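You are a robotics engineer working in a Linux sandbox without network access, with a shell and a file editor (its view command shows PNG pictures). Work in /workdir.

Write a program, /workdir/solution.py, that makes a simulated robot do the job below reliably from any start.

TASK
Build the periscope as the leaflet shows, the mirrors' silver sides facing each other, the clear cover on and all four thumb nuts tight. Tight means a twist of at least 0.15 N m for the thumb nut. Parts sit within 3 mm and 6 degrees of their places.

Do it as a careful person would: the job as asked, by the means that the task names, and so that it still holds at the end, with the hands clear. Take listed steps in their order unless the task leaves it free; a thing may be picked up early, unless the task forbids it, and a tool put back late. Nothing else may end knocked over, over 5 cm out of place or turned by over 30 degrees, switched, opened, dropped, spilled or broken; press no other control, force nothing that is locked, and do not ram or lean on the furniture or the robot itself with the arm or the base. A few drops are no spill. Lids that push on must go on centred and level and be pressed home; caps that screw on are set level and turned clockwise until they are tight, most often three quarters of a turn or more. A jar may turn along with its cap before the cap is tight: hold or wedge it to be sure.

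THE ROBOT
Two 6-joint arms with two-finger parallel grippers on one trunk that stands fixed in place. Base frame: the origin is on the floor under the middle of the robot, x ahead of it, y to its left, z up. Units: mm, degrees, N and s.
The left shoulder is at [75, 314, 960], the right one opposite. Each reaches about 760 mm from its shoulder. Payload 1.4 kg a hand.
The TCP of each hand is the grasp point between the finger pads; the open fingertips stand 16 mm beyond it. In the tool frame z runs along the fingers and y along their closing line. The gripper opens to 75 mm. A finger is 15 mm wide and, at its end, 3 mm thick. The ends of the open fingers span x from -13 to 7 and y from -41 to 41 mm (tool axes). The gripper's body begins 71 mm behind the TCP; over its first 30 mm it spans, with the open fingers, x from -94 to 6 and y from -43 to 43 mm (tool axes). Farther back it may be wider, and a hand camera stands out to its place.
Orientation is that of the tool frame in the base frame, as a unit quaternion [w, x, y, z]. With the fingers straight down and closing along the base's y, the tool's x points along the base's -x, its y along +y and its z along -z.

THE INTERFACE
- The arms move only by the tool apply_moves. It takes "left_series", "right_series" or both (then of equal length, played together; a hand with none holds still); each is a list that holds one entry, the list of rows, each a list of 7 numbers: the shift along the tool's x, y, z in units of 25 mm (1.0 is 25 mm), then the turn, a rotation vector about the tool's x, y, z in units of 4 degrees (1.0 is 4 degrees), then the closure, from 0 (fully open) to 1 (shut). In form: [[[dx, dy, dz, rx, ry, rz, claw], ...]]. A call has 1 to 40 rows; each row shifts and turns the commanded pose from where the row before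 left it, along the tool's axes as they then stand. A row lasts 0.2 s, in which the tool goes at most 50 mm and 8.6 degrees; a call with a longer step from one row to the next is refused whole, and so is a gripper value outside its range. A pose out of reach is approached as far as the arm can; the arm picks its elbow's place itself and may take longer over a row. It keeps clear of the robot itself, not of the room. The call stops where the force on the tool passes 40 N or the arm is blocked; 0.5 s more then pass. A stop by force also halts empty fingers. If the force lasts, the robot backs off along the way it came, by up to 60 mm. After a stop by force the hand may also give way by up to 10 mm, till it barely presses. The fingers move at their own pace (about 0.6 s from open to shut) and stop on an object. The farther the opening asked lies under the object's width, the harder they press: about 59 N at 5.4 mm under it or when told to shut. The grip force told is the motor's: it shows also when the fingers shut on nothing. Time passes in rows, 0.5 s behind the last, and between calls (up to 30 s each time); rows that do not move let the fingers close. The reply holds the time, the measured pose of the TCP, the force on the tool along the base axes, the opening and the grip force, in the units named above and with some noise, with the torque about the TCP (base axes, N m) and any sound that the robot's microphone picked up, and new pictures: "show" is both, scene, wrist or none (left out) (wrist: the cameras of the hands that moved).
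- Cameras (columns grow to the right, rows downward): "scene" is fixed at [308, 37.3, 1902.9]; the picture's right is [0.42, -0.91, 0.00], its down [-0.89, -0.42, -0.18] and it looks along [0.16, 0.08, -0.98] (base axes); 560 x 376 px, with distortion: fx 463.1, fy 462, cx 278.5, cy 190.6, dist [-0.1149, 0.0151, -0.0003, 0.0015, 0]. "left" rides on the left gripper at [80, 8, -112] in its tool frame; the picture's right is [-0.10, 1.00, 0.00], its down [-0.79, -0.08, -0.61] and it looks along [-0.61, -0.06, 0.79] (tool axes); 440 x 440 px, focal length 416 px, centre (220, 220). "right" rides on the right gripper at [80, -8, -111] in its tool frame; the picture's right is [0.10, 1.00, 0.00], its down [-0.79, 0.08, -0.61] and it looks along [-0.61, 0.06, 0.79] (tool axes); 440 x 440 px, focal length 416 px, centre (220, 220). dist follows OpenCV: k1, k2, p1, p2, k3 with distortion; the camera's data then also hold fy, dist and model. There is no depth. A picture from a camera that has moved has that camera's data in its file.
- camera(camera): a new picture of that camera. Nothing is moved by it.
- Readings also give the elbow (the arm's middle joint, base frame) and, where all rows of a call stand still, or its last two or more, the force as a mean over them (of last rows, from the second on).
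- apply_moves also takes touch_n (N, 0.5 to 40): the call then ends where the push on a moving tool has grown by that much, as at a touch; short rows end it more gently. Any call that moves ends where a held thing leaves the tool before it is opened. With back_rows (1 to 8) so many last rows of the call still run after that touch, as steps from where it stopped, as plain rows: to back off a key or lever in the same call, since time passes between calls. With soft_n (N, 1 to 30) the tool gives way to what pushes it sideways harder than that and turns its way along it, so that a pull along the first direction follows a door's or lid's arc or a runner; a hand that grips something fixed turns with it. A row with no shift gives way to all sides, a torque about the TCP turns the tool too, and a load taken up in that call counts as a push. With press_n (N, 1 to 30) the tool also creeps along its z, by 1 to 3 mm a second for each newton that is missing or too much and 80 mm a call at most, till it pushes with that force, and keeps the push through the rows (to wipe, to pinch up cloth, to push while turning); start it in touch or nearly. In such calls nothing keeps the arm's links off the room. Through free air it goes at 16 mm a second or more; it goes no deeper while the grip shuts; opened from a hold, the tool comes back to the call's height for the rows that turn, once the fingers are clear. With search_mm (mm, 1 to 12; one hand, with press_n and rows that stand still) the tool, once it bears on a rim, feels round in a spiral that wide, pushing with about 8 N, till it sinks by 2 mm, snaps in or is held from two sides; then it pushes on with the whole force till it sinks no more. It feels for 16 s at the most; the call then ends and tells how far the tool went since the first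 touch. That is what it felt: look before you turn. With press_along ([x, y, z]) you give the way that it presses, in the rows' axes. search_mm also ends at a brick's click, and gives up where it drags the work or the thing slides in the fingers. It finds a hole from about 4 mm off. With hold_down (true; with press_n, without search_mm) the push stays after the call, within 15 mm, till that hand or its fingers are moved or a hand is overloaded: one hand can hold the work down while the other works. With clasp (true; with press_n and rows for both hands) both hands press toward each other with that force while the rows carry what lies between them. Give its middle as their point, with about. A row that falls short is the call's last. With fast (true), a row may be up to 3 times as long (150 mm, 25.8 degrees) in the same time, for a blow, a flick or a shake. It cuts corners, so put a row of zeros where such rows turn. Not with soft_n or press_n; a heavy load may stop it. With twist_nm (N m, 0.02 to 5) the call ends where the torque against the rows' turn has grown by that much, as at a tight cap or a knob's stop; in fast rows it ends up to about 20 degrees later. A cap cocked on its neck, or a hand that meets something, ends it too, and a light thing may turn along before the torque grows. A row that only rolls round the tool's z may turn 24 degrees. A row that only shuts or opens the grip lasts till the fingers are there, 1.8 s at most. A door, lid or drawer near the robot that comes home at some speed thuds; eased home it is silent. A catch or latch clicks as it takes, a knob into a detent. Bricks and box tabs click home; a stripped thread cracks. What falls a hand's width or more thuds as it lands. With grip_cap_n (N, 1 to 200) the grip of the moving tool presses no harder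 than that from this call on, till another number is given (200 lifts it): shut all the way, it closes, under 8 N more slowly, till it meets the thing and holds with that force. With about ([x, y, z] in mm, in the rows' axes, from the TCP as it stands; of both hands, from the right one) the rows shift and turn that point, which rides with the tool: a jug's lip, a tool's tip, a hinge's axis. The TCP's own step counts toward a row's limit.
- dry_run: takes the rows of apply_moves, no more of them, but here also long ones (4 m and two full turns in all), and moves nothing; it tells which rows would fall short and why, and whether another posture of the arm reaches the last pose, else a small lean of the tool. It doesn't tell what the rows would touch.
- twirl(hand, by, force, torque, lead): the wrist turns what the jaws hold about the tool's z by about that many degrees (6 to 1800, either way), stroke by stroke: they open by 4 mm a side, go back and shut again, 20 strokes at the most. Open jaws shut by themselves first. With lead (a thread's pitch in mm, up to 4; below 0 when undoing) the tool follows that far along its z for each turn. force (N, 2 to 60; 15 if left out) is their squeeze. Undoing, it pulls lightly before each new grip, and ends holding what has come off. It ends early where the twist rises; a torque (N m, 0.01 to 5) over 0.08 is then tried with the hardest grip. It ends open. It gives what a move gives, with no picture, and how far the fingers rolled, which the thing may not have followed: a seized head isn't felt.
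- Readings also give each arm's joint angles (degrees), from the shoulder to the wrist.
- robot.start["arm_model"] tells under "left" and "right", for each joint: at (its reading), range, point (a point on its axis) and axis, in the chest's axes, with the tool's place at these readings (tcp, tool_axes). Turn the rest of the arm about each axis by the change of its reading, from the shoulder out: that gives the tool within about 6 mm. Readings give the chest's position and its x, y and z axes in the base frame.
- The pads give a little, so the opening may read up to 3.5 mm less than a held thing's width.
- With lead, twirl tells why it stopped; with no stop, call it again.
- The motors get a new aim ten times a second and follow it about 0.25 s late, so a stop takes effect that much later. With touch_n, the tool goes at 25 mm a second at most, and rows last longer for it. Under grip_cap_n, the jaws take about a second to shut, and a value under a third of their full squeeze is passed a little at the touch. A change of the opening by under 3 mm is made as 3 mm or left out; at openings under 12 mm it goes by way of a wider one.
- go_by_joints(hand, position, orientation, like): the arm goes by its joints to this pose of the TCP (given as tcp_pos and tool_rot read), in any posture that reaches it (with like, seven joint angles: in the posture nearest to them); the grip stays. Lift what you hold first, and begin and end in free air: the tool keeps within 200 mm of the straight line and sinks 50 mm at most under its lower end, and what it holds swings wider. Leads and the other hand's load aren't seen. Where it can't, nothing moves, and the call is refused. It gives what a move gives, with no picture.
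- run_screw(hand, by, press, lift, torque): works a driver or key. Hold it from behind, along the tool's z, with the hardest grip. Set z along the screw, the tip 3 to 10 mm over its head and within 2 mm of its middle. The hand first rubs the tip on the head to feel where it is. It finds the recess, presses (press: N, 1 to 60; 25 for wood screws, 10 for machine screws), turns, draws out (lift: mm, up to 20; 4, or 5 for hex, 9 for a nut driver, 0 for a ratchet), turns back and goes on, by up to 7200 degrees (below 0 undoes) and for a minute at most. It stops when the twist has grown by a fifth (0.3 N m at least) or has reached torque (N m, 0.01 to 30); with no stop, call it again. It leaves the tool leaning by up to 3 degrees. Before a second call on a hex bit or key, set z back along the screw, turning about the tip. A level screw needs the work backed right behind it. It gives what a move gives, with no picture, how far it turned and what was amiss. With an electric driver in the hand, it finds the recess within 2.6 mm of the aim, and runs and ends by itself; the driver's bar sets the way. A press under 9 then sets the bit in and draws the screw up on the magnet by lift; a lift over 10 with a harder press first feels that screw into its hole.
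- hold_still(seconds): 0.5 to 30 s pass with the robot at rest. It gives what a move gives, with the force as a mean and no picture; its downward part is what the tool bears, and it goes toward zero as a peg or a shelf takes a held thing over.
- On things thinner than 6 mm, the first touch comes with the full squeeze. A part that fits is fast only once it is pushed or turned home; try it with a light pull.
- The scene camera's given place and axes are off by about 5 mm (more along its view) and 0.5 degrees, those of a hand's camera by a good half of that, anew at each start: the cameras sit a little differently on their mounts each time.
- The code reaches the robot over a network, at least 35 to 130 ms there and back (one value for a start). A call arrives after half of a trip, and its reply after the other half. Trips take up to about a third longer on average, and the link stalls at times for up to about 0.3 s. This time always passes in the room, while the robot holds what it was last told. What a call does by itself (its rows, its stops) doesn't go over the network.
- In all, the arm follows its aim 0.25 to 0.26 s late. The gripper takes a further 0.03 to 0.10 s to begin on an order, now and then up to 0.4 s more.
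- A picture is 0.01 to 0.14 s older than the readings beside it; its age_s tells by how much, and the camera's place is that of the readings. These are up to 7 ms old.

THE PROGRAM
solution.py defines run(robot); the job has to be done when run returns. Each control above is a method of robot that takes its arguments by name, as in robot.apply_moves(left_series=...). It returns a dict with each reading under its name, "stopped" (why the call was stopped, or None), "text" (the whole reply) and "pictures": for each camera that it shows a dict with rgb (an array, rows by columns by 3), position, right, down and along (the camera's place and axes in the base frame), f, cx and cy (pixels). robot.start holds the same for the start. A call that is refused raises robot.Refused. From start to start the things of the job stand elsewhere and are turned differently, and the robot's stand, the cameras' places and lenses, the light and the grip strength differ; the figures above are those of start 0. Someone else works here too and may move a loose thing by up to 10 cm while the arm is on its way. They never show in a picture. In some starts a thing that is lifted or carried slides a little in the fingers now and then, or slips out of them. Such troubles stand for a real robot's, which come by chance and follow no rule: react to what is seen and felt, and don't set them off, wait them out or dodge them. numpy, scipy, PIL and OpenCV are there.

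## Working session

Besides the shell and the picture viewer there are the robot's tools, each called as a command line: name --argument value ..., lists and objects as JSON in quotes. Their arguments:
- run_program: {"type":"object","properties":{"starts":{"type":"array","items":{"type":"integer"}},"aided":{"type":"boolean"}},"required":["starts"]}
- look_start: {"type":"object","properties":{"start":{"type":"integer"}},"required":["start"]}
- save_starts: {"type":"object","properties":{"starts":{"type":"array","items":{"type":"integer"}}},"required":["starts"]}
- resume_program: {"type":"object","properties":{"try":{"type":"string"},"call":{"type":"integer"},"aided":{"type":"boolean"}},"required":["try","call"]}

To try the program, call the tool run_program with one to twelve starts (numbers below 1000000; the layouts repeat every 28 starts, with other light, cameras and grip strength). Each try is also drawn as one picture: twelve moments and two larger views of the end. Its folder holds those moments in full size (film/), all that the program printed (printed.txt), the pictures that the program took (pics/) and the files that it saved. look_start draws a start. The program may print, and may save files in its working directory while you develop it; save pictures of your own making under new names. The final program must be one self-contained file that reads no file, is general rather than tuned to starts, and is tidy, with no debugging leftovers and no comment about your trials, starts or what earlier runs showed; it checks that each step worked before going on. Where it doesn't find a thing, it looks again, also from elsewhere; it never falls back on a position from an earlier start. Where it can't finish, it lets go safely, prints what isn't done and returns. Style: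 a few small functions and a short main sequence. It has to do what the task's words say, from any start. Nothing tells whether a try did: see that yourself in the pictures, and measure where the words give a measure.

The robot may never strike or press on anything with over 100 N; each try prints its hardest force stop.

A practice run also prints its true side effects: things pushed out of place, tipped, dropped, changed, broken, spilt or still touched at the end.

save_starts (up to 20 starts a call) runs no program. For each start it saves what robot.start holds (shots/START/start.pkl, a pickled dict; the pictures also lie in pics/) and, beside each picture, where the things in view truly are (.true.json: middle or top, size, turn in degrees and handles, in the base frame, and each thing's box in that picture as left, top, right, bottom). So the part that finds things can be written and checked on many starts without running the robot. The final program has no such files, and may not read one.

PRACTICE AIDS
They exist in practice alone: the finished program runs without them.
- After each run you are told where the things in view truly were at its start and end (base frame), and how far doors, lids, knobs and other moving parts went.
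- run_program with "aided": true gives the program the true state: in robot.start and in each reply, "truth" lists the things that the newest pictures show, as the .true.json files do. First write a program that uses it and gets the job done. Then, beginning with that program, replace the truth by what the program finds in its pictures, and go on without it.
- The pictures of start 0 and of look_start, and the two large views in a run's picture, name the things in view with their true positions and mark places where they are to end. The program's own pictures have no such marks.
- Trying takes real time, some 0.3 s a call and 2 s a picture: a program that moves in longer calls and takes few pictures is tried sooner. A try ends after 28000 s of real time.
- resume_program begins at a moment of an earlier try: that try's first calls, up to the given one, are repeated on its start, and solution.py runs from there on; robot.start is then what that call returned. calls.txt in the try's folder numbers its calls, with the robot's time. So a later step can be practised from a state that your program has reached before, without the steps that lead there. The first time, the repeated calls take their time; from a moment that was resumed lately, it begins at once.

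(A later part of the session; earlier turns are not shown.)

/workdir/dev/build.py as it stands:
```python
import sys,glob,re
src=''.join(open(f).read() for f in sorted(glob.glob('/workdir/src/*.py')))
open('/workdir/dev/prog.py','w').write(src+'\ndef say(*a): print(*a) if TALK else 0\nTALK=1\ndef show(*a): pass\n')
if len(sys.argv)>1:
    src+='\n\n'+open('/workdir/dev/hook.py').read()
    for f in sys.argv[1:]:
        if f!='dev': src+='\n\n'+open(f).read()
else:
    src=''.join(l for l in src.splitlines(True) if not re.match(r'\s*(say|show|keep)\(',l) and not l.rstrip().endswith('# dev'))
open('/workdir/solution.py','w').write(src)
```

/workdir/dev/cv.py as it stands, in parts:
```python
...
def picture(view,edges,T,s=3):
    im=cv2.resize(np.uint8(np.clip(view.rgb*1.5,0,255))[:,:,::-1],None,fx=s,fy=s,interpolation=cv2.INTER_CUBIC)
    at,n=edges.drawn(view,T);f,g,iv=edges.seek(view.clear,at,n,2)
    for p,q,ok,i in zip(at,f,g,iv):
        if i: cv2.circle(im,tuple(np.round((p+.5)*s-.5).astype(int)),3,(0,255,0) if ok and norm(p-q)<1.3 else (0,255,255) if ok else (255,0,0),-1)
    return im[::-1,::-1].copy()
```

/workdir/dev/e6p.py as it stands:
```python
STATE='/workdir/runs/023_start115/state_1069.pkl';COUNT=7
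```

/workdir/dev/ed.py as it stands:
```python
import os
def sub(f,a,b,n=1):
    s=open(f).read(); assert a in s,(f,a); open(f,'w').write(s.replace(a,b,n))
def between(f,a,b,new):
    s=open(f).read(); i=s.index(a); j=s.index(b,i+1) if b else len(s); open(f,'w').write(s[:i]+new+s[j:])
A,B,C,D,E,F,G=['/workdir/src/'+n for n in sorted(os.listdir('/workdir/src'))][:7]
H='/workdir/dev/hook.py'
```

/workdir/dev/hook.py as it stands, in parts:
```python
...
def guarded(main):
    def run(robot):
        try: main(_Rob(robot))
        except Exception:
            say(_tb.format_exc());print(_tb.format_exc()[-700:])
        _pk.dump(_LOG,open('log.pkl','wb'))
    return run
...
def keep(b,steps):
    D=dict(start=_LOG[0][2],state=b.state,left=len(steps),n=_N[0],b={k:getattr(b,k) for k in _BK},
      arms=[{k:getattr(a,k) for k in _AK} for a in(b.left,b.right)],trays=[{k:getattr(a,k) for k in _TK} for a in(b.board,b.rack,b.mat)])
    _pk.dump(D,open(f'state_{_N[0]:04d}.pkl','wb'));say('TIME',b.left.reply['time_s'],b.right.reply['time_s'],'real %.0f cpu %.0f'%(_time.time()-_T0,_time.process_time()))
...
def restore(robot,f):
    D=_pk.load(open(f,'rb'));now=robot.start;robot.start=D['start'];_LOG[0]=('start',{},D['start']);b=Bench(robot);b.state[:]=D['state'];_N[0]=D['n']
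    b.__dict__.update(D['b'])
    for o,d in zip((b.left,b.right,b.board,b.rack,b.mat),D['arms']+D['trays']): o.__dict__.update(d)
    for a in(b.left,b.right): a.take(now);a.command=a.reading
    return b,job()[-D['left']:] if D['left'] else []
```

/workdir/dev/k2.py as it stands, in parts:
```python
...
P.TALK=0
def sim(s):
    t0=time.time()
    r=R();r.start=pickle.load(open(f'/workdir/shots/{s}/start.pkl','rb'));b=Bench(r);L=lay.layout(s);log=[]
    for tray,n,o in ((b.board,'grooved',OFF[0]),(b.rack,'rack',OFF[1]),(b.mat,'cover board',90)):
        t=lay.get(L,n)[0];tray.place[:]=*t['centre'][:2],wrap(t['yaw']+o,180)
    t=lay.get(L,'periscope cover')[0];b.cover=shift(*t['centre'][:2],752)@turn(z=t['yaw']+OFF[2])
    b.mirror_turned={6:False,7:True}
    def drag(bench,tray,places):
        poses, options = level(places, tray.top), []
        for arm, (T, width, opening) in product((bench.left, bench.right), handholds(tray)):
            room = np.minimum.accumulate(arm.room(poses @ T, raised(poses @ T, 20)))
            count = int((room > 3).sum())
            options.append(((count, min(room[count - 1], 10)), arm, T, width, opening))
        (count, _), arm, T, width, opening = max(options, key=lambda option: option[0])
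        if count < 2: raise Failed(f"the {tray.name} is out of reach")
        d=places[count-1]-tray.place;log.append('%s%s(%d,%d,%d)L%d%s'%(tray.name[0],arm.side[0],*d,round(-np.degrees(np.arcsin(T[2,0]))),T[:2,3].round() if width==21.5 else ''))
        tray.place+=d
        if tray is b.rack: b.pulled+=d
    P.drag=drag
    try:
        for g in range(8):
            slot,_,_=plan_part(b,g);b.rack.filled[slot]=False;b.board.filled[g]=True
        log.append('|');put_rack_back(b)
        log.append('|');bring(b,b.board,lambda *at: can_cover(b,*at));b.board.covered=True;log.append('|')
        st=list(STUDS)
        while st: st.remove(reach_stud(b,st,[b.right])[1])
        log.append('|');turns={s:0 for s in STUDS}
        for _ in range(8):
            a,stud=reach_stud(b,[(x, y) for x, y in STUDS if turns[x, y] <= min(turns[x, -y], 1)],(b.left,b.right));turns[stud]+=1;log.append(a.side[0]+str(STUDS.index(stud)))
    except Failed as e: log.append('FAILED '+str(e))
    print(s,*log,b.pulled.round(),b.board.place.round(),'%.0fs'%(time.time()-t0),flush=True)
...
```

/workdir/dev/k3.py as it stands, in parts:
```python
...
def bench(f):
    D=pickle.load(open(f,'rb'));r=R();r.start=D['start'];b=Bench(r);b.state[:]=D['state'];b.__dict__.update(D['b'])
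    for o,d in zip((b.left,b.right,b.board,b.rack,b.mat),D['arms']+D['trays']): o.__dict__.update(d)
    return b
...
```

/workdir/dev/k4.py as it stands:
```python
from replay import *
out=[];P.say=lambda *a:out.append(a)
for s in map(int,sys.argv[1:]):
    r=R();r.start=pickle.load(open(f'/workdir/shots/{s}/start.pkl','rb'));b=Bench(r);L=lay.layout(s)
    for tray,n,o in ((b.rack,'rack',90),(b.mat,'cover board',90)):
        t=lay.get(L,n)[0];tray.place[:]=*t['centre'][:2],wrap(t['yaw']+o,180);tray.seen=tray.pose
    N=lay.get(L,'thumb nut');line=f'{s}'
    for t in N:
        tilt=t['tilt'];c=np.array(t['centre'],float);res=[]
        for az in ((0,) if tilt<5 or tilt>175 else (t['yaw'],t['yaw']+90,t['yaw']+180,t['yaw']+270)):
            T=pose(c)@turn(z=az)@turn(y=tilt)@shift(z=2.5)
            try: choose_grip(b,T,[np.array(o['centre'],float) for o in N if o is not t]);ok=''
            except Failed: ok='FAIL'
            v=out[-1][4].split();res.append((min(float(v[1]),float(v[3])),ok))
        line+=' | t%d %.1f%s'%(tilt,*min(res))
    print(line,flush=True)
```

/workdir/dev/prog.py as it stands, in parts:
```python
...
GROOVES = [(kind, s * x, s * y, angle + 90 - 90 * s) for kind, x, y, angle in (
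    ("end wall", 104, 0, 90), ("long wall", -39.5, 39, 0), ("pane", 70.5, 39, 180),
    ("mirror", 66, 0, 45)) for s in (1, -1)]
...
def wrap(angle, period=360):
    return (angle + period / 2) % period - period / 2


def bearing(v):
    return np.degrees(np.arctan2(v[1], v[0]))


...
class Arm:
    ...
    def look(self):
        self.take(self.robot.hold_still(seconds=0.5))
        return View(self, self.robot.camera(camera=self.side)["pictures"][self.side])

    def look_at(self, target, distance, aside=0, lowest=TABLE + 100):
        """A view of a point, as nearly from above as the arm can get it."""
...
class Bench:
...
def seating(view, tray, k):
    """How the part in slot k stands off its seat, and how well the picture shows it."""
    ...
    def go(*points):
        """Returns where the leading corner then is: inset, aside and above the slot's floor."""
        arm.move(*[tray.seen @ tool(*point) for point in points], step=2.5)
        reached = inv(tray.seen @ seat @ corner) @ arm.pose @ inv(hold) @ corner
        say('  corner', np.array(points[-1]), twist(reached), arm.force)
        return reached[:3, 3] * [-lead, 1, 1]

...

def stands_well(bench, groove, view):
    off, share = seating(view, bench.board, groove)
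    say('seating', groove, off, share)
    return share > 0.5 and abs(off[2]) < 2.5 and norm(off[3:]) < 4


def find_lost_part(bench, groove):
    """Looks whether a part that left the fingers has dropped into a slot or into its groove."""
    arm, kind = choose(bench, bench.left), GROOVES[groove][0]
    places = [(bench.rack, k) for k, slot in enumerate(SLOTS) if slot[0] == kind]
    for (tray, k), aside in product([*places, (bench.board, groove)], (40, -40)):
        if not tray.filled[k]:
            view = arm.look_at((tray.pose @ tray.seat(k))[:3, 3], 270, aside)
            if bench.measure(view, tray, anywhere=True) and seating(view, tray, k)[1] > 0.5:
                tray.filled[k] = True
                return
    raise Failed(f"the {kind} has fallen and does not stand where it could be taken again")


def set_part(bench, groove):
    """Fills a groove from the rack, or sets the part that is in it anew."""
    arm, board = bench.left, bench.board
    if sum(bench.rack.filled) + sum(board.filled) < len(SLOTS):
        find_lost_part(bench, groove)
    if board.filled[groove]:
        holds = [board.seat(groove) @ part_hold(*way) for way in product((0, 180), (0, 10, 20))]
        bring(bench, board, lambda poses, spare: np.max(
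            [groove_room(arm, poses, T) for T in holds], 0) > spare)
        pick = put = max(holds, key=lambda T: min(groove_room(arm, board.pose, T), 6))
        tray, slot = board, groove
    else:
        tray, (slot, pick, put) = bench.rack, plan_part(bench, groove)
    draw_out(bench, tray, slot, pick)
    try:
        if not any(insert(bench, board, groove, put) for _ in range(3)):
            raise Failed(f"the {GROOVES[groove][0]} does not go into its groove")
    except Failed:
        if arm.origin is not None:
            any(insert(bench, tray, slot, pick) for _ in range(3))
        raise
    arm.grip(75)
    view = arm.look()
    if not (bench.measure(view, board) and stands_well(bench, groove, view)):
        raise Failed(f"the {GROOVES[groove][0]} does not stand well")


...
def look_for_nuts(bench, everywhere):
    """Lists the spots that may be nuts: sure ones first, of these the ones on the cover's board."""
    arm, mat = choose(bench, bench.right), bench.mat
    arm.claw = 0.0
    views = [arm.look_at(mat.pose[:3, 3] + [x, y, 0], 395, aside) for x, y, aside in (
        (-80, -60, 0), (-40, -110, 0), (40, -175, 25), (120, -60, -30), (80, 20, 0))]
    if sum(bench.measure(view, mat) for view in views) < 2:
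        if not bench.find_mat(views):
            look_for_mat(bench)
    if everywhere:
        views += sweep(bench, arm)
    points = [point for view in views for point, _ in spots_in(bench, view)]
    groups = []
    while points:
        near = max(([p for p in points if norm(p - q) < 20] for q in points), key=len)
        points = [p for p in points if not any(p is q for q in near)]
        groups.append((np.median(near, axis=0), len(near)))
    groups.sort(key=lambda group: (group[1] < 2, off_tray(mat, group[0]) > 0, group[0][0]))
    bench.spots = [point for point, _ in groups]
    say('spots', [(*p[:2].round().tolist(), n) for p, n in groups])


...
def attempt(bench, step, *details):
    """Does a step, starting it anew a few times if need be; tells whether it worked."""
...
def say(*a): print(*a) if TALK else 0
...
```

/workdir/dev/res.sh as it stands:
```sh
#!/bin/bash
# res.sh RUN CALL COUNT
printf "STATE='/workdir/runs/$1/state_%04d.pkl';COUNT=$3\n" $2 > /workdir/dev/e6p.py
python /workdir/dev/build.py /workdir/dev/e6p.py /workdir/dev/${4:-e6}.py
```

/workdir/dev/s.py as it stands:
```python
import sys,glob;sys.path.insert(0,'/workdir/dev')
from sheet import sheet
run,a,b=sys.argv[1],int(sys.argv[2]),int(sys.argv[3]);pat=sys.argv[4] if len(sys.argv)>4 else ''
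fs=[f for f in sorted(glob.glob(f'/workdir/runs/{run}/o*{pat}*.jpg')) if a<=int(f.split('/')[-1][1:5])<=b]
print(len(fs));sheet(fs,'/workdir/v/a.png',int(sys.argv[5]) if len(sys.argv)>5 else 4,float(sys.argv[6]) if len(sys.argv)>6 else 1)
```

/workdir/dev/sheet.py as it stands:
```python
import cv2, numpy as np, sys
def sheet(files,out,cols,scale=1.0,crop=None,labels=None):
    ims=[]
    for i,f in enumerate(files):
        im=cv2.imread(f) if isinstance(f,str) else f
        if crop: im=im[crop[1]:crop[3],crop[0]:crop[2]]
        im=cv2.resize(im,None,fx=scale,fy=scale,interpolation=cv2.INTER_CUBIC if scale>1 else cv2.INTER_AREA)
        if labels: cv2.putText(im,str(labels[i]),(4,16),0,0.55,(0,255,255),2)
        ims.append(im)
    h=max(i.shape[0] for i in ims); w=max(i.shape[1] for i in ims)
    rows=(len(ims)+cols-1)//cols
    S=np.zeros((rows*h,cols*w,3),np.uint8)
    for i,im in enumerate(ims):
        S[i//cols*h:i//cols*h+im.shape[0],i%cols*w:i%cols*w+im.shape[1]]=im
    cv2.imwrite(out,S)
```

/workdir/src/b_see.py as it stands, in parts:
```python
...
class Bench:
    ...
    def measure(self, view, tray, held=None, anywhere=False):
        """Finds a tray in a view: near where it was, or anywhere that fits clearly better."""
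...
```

```bash
cd /workdir/dev; cat > /tmp/e2.py <<'EOF'
from ed import *
sub(F,"    if sum(bench.measure(view, mat) for view in views) < 2:","    if sum(bench.measure(view, mat) for view in views) < 4:")
between(E,'def stands_well(bench, groove, view):','def find_lost_part','''def stands_well(bench, groove):
    """Checks a part from where the hand let it go.  A long wall is seen from its side as well,
    since one end may rest on the groove's rim outside that picture."""
    def seated(view, anywhere):
        if not bench.measure(view, board, anywhere=anywhere):
            return False
        off, share = seating(view, board, groove)
        say('seating', groove, off, share)
        return share > 0.5 and abs(off[2]) < 2.5 and norm(off[3:]) < 4

    arm, board = bench.left, bench.board
    seat = board.pose @ board.seat(groove)
    aside = np.clip(wrap(bearing(seat[:, 1]) - bearing(seat[:3, 3] - arm.root), 180), -45, 45)
    return seated(arm.look(), False) and (
        GROOVES[groove][0] != "long wall" or seated(arm.look_at(seat[:3, 3], 290, aside), True))


''')
sub(E,'''    view = arm.look()
    if not (bench.measure(view, board) and stands_well(bench, groove, view)):
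''','''    if not stands_well(bench, groove):
''')
EOF
PYTHONPATH=. python /tmp/e2.py; cat e6.py; sleep 200; cat /tmp/a1.txt /tmp/a2.txt
```

```text
def main(robot):
    bench, steps = restore(robot, STATE)
    for _ in range(COUNT):
        if not steps or not attempt(bench, *steps[0][1:]): break
        say('DONE', steps.pop(0)[0]); keep(bench, steps)
run=guarded(main)
    mat [286, 0, 286, 0, 286, 120]
    mat [286, 0, 441, 0, 0]
028_start149 56 4 [13.  5.] 1
    mat [609, 608, 608, 126, 196, 110]
    mat [604, 0, 88, 196, 275]
028_start163 55 4 [ -6. -15.] -2
    mat [635, 0, 637, 0, 0, 0]
    mat [635, 262, 0, 76, 0]
028_start161 55 4 [ 3. -3.] 0
    mat [624, 554, 293, 292, 624, 468]
    mat [624, 102, 81, 291, 146]
028_start159 55 4 [-1. -6.] 0
    mat [680, 593, 69, 593, 135, 0]
    mat [679, 135, 0, 279, 133]
028_start166 55 4 [6. 2.] 1
    mat [388, 363, 0, 69, 0, 234]
    mat [391, 177, 0, 65, 0]
028_start143 55 4 [ 0. -1.] 0
    mat [0, 0, 0, 0, 0, 0]
    mat [0, 100, 100, 61, 0, 0]
    mat [61, 102, 103, 0, 0, 0]
    mat [0, 0, 0, 0, 0, 0]
    mat [751, 104, 0, 559, 105, 0]
    mat [753, 273, 103, 0, 0]
028_start144 70 8 [-3. -5.] 0
    mat [530, 521, 93, 148, 93, 523]
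    mat [532, 149, 95, 95, 72]
028_start147 55 4 [-1. -0.] 1
    mat [370, 69, 69, 0, 241, 0]
    mat [415, 0, 0, 69, 101]
028_start150 55 4 [ 7. -0.] 0
    mat [0, 0, 63, 0, 0, 0]
    mat [0, 106, 63, 0, 106, 0]
    mat [64, 106, 106, 0, 0, 0]
    mat [0, 0, 0, 0, 0, 0]
    mat [788, 788, 106, 106, 0, 329]
    mat [790, 276, 106, 0, 0]
023_start116 70 8 [-2. -5.] 0
    mat [385, 0, 109, 0, 382, 0]
    mat [385, 0, 0, 0, 110]
023_start128 55 4 [ 7. -7.] 1
    mat [579, 490, 579, 175, 181, 114]
    mat [580, 0, 0, 176, 115]
023_start130 55 4 [ 3. -2.] 0
    mat [596, 597, 595, 118, 118, 595]
    mat [595, 0, 0, 204, 116]
023_start137 55 4 [ 4. -4.] 0
    mat [617, 617, 230, 617, 381, 229]
    mat [617, 0, 72, 243, 229]
023_start101 55 4 [1. 1.] 0
    mat [123, 486, 185, 0, 0, 185]
    mat [486, 0, 0, 233, 185]
023_start112 70 4 [7. 5.] 1
    mat [511, 513, 514, 314, 111, 111]
    mat [523, 0, 0, 176, 112]
023_start114 55 4 [ 9. -0.] 1
    mat [376, 183, 0, 65, 0, 0]
    mat [378, 174, 0, 79, 0]
023_start115 55 4 [ 0. -1.] 0
    mat [613, 612, 233, 230, 611, 129]
    mat [621, 70, 108, 198, 237]
022_start68 55 4 [ 8. -4.] 0
```

```bash
cd /workdir/dev; cat > e7.py <<'EOF'
def main(robot):
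    bench, steps = restore(robot, STATE)
    ok=stands_well(bench,2);say('CHECK',ok);print(ok)
    if not ok: print(attempt(bench,set_part,2))
    for _ in range(COUNT):
        if not steps or not attempt(bench, *steps[0][1:]): break
        say('DONE', steps.pop(0)[0]); keep(bench, steps)
run=guarded(main)
EOF
./res.sh 028_start143 194 1 e7; cat /tmp/a1.txt /tmp/a2.txt | grep start | wc -l
```

```text
19
```

resume_program --try "028_start143" --call 194 --aided true

```text
start 143: the program ran to its end; ended at 404 s after 86 calls; force stops 0; side effects: none; picture: runs/029_start143/film.png
truly, at the start (base frame, mm): grooved periscope board middle [503.0, -124.0, 782.0], turned 89.0 degrees; long wall middle [503.0, 188.0, 776.0], turned -90.0 degrees; long wall middle [451.0, 188.0, 776.0], turned -90.0 degrees; end wall middle [399.0, 240.0, 776.0], turned -90.0 degrees; end wall middle [399.0, 136.0, 776.0], turned -90.0 degrees; window pane middle [347.0, 240.0, 776.0], turned -90.0 degrees; window pane middle [347.0, 136.0, 776.0], turned -90.0 degrees; red-backed mirror middle [295.0, 240.0, 776.0], turned -90.0 degrees; red-backed mirror middle [295.0, 136.0, 776.0], turned -90.0 degrees; periscope cover middle [400.0, -356.0, 768.0], turned 0.0 degrees; thumb nut middle [321.0, -475.0, 761.0], turned -157.0 degrees; thumb nut middle [376.0, -521.0, 753.0], turned 6.0 degrees; thumb nut middle [432.0, -462.0, 761.0], turned -90.0 degrees; thumb nut middle [496.0, -462.0, 761.0], turned -90.0 degrees; cover board middle [400.0, -392.0, 746.0], turned -90.0 degrees; wall rack middle [399.0, 188.0, 748.0], turned -90.0 degrees
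truly, at the end (base frame, mm): grooved periscope board middle [374.0, -34.0, 782.0], turned 18.0 degrees; long wall middle [424.0, -59.0, 777.0], turned -162.0 degrees; long wall middle [324.0, -10.0, 777.0], turned -162.0 degrees; end wall middle [275.0, -66.0, 777.0], turned 108.0 degrees; end wall middle [473.0, -2.0, 777.0], turned -72.0 degrees; window pane middle [347.0, 240.0, 776.0], turned -90.0 degrees; window pane middle [347.0, 136.0, 776.0], turned -90.0 degrees; red-backed mirror middle [295.0, 240.0, 776.0], turned -90.0 degrees; red-backed mirror middle [295.0, 136.0, 776.0], turned -90.0 degrees; periscope cover middle [400.0, -356.0, 768.0], turned 0.0 degrees; thumb nut middle [321.0, -475.0, 761.0], turned -157.0 degrees; thumb nut middle [376.0, -521.0, 753.0], turned 6.0 degrees; thumb nut middle [432.0, -462.0, 761.0], turned -90.0 degrees; thumb nut middle [496.0, -462.0, 761.0], turned -90.0 degrees; wall rack middle [399.0, 188.0, 748.0], turned -90.0 degrees; cover board middle [400.0, -392.0, 746.0], turned -90.0 degrees
False
True
```

```bash
cd /workdir; grep -E 'seating|CHECK|feet|corner|FAILED|DONE|in hand' runs/029_start143/dbg.txt | cut -c1-150; python dev/s.py 029_start143 194 300 loc 3 1;  cat /tmp/a1.txt /tmp/a2.txt | grep start
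```

```text
[196] seating 2 [ 0.04  0.29 -1.48 -0.4  -2.29  0.05] 0.9864864864864865
[199] seating 2 [-0.    0.05  4.05 -0.7  -4.32  0.06] 1.0
[199] CHECK False
[223] in hand long wall [-1.82  0.01  4.62  0.35 -3.93  0.  ]
[226]   corner [4.  0.  3.5 5. ] [-5.04  0.36  5.19  0.11  5.25  0.01] [-2.3  3.4  0.8]
[227]   corner [-6.   0.   6.5  5. ] [ 1.28  1.38  5.33 -0.04  5.89 -0.06] [ 3.5 -2.1 -3.2]
[228]   corner [-1.   0.  -3.5  0. ] [-0.68 -0.07 -0.73 -0.19  0.64  0.09] [-2.1  2.6  0.4]
[228]   feet [-0.74 -0.72  0.42  0.45]
[234] seating 2 [-0.02  0.11 -0.1   0.25  0.38 -0.23] 1.0
[237] seating 2 [ 0.13 -0.05 -0.43 -0.21  0.24 -0.05] 1.0
[263] in hand long wall [-0.21 -0.05 -2.05 -0.06  0.49 -0.1 ]
[269]   corner [4.  0.  3.5 5. ] [ 2.95  1.32  7.68 -0.06 -4.66  0.06] [ 4.2 -0.7  6.4]
[270]   corner [-6.   0.   6.5  5. ] [-1.09 -0.7   5.33 -0.35 -5.77 -0.07] [ 4.  -1.6 -1.7]
[271]   corner [-1.   0.  -3.5  0. ] [ 0.12 -0.51 -1.36 -0.17 -0.48  0.32] [ 1.3 -1.9  4.1]
[271]   feet [ 0.04  0.1  -1.39 -1.33]
[277] seating 3 [ 0.01  0.16 -0.08 -0.07  0.39  0.15] 1.0
[280] seating 3 [ 0.04  0.07 -0.18  0.36  0.24  0.  ] 0.9871794871794872
[280] DONE the long wall in groove 4
6
028_start149 56 4 [13.  5.] 1
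028_start163 55 4 [ -6. -15.] -2
028_start161 55 4 [ 3. -3.] 0
028_start159 55 4 [-1. -6.] 0
028_start166 55 4 [6. 2.] 1
028_start143 55 4 [ 0. -1.] 0
028_start144 70 8 [-3. -5.] 0
028_start147 55 4 [-1. -0.] 1
028_start150 55 4 [ 7. -0.] 0
028_start154 55 4 [-3. -7.] -1
022_start106 79 4 [-2. -6.] 0
022_start64 55 4 [12. -2.] 0
023_start116 70 8 [-2. -5.] 0
023_start128 55 4 [ 7. -7.] 1
023_start130 55 4 [ 3. -2.] 0
023_start137 55 4 [ 4. -4.] 0
023_start101 55 4 [1. 1.] 0
023_start112 70 4 [7. 5.] 1
023_start114 55 4 [ 9. -0.] 1
023_start115 55 4 [ 0. -1.] 0
022_start68 55 4 [ 8. -4.] 0
022_start73 55 4 [1. 1.] 0
022_start76 55 4 [5. 3.] 1
022_start80 58 4 [-5. -5.] 0
```

View /workdir/v/a.png

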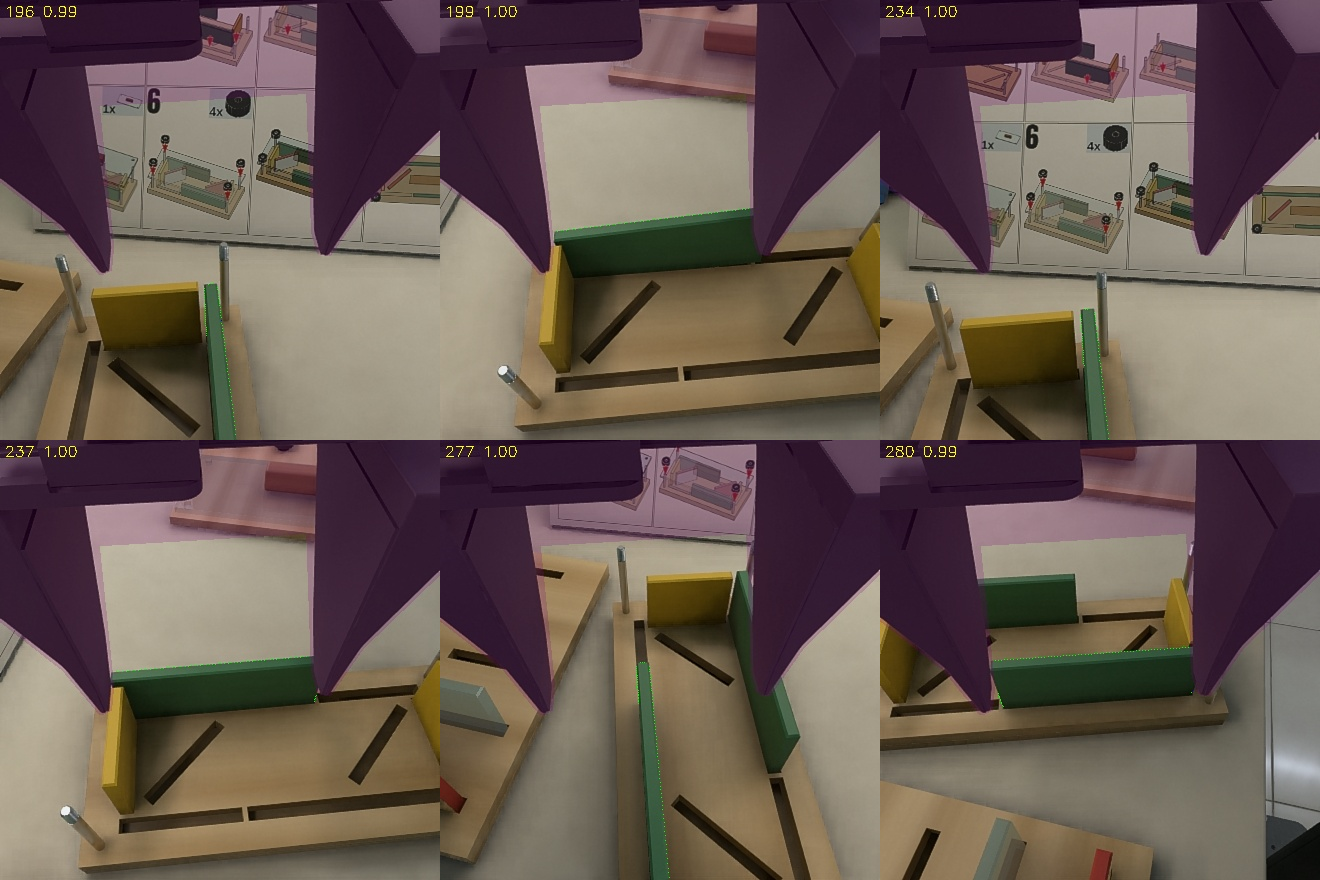

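```bash
cd /workdir; cp -r src /tmp/src_030; python dev/build.py; awk 'length>100' solution.py; python dev/build.py dev; cd dev; sed -e 's/^def sim(s):/def sim(s,seed):\n    rng=np.random.default_rng(seed*100+s)/' -e 's/tray.place+=d$/d=d+rng.normal(size=3)*[4,4,2];tray.place+=d/' -e 's/^    b.mirror_turned=.*/&;b.mat.place[:2]+=rng.normal(size=2)*5+[0,4];b.rack.place[:2]+=rng.normal(size=2)*3/' -e 's/^        while st: st.remove(reach_stud(b,st,\[b.right\])\[1\])/        while st: st.remove(reach_stud(b,st,[b.right])[1]);b.board.place+=rng.normal(size=3)*[4,4,1.5]/' -e 's/^for s in sys.argv.*/for seed in sys.argv[1:]:\n    for s in range(28): sim(s,int(seed))/' k2.py > k4.py; export OMP_NUM_THREADS=1 OPENBLAS_NUM_THREADS=1; (nice -n 19 python k4.py 1 2 3 4 > /tmp/k4.txt 2>&1 &); sleep 30; cat /tmp/k4.txt
```

```text
0 bl(-80,-40,18)L0 rl(-30,0,-6)L0 rl(-50,0,-6)L0 | rl(60,0,6)L0[-119.   36.] | | bl(20,-40,66)L0 bl(10,-80,84)L20 bl(-50,80,-72)L20 | l1 r2 bl(-10,-10,-36)L0 l0 l0 r3 r3 l1 bl(10,0,6)L0 r2 [-1. -5. -3.] [438.  70.  81.] 22s
```

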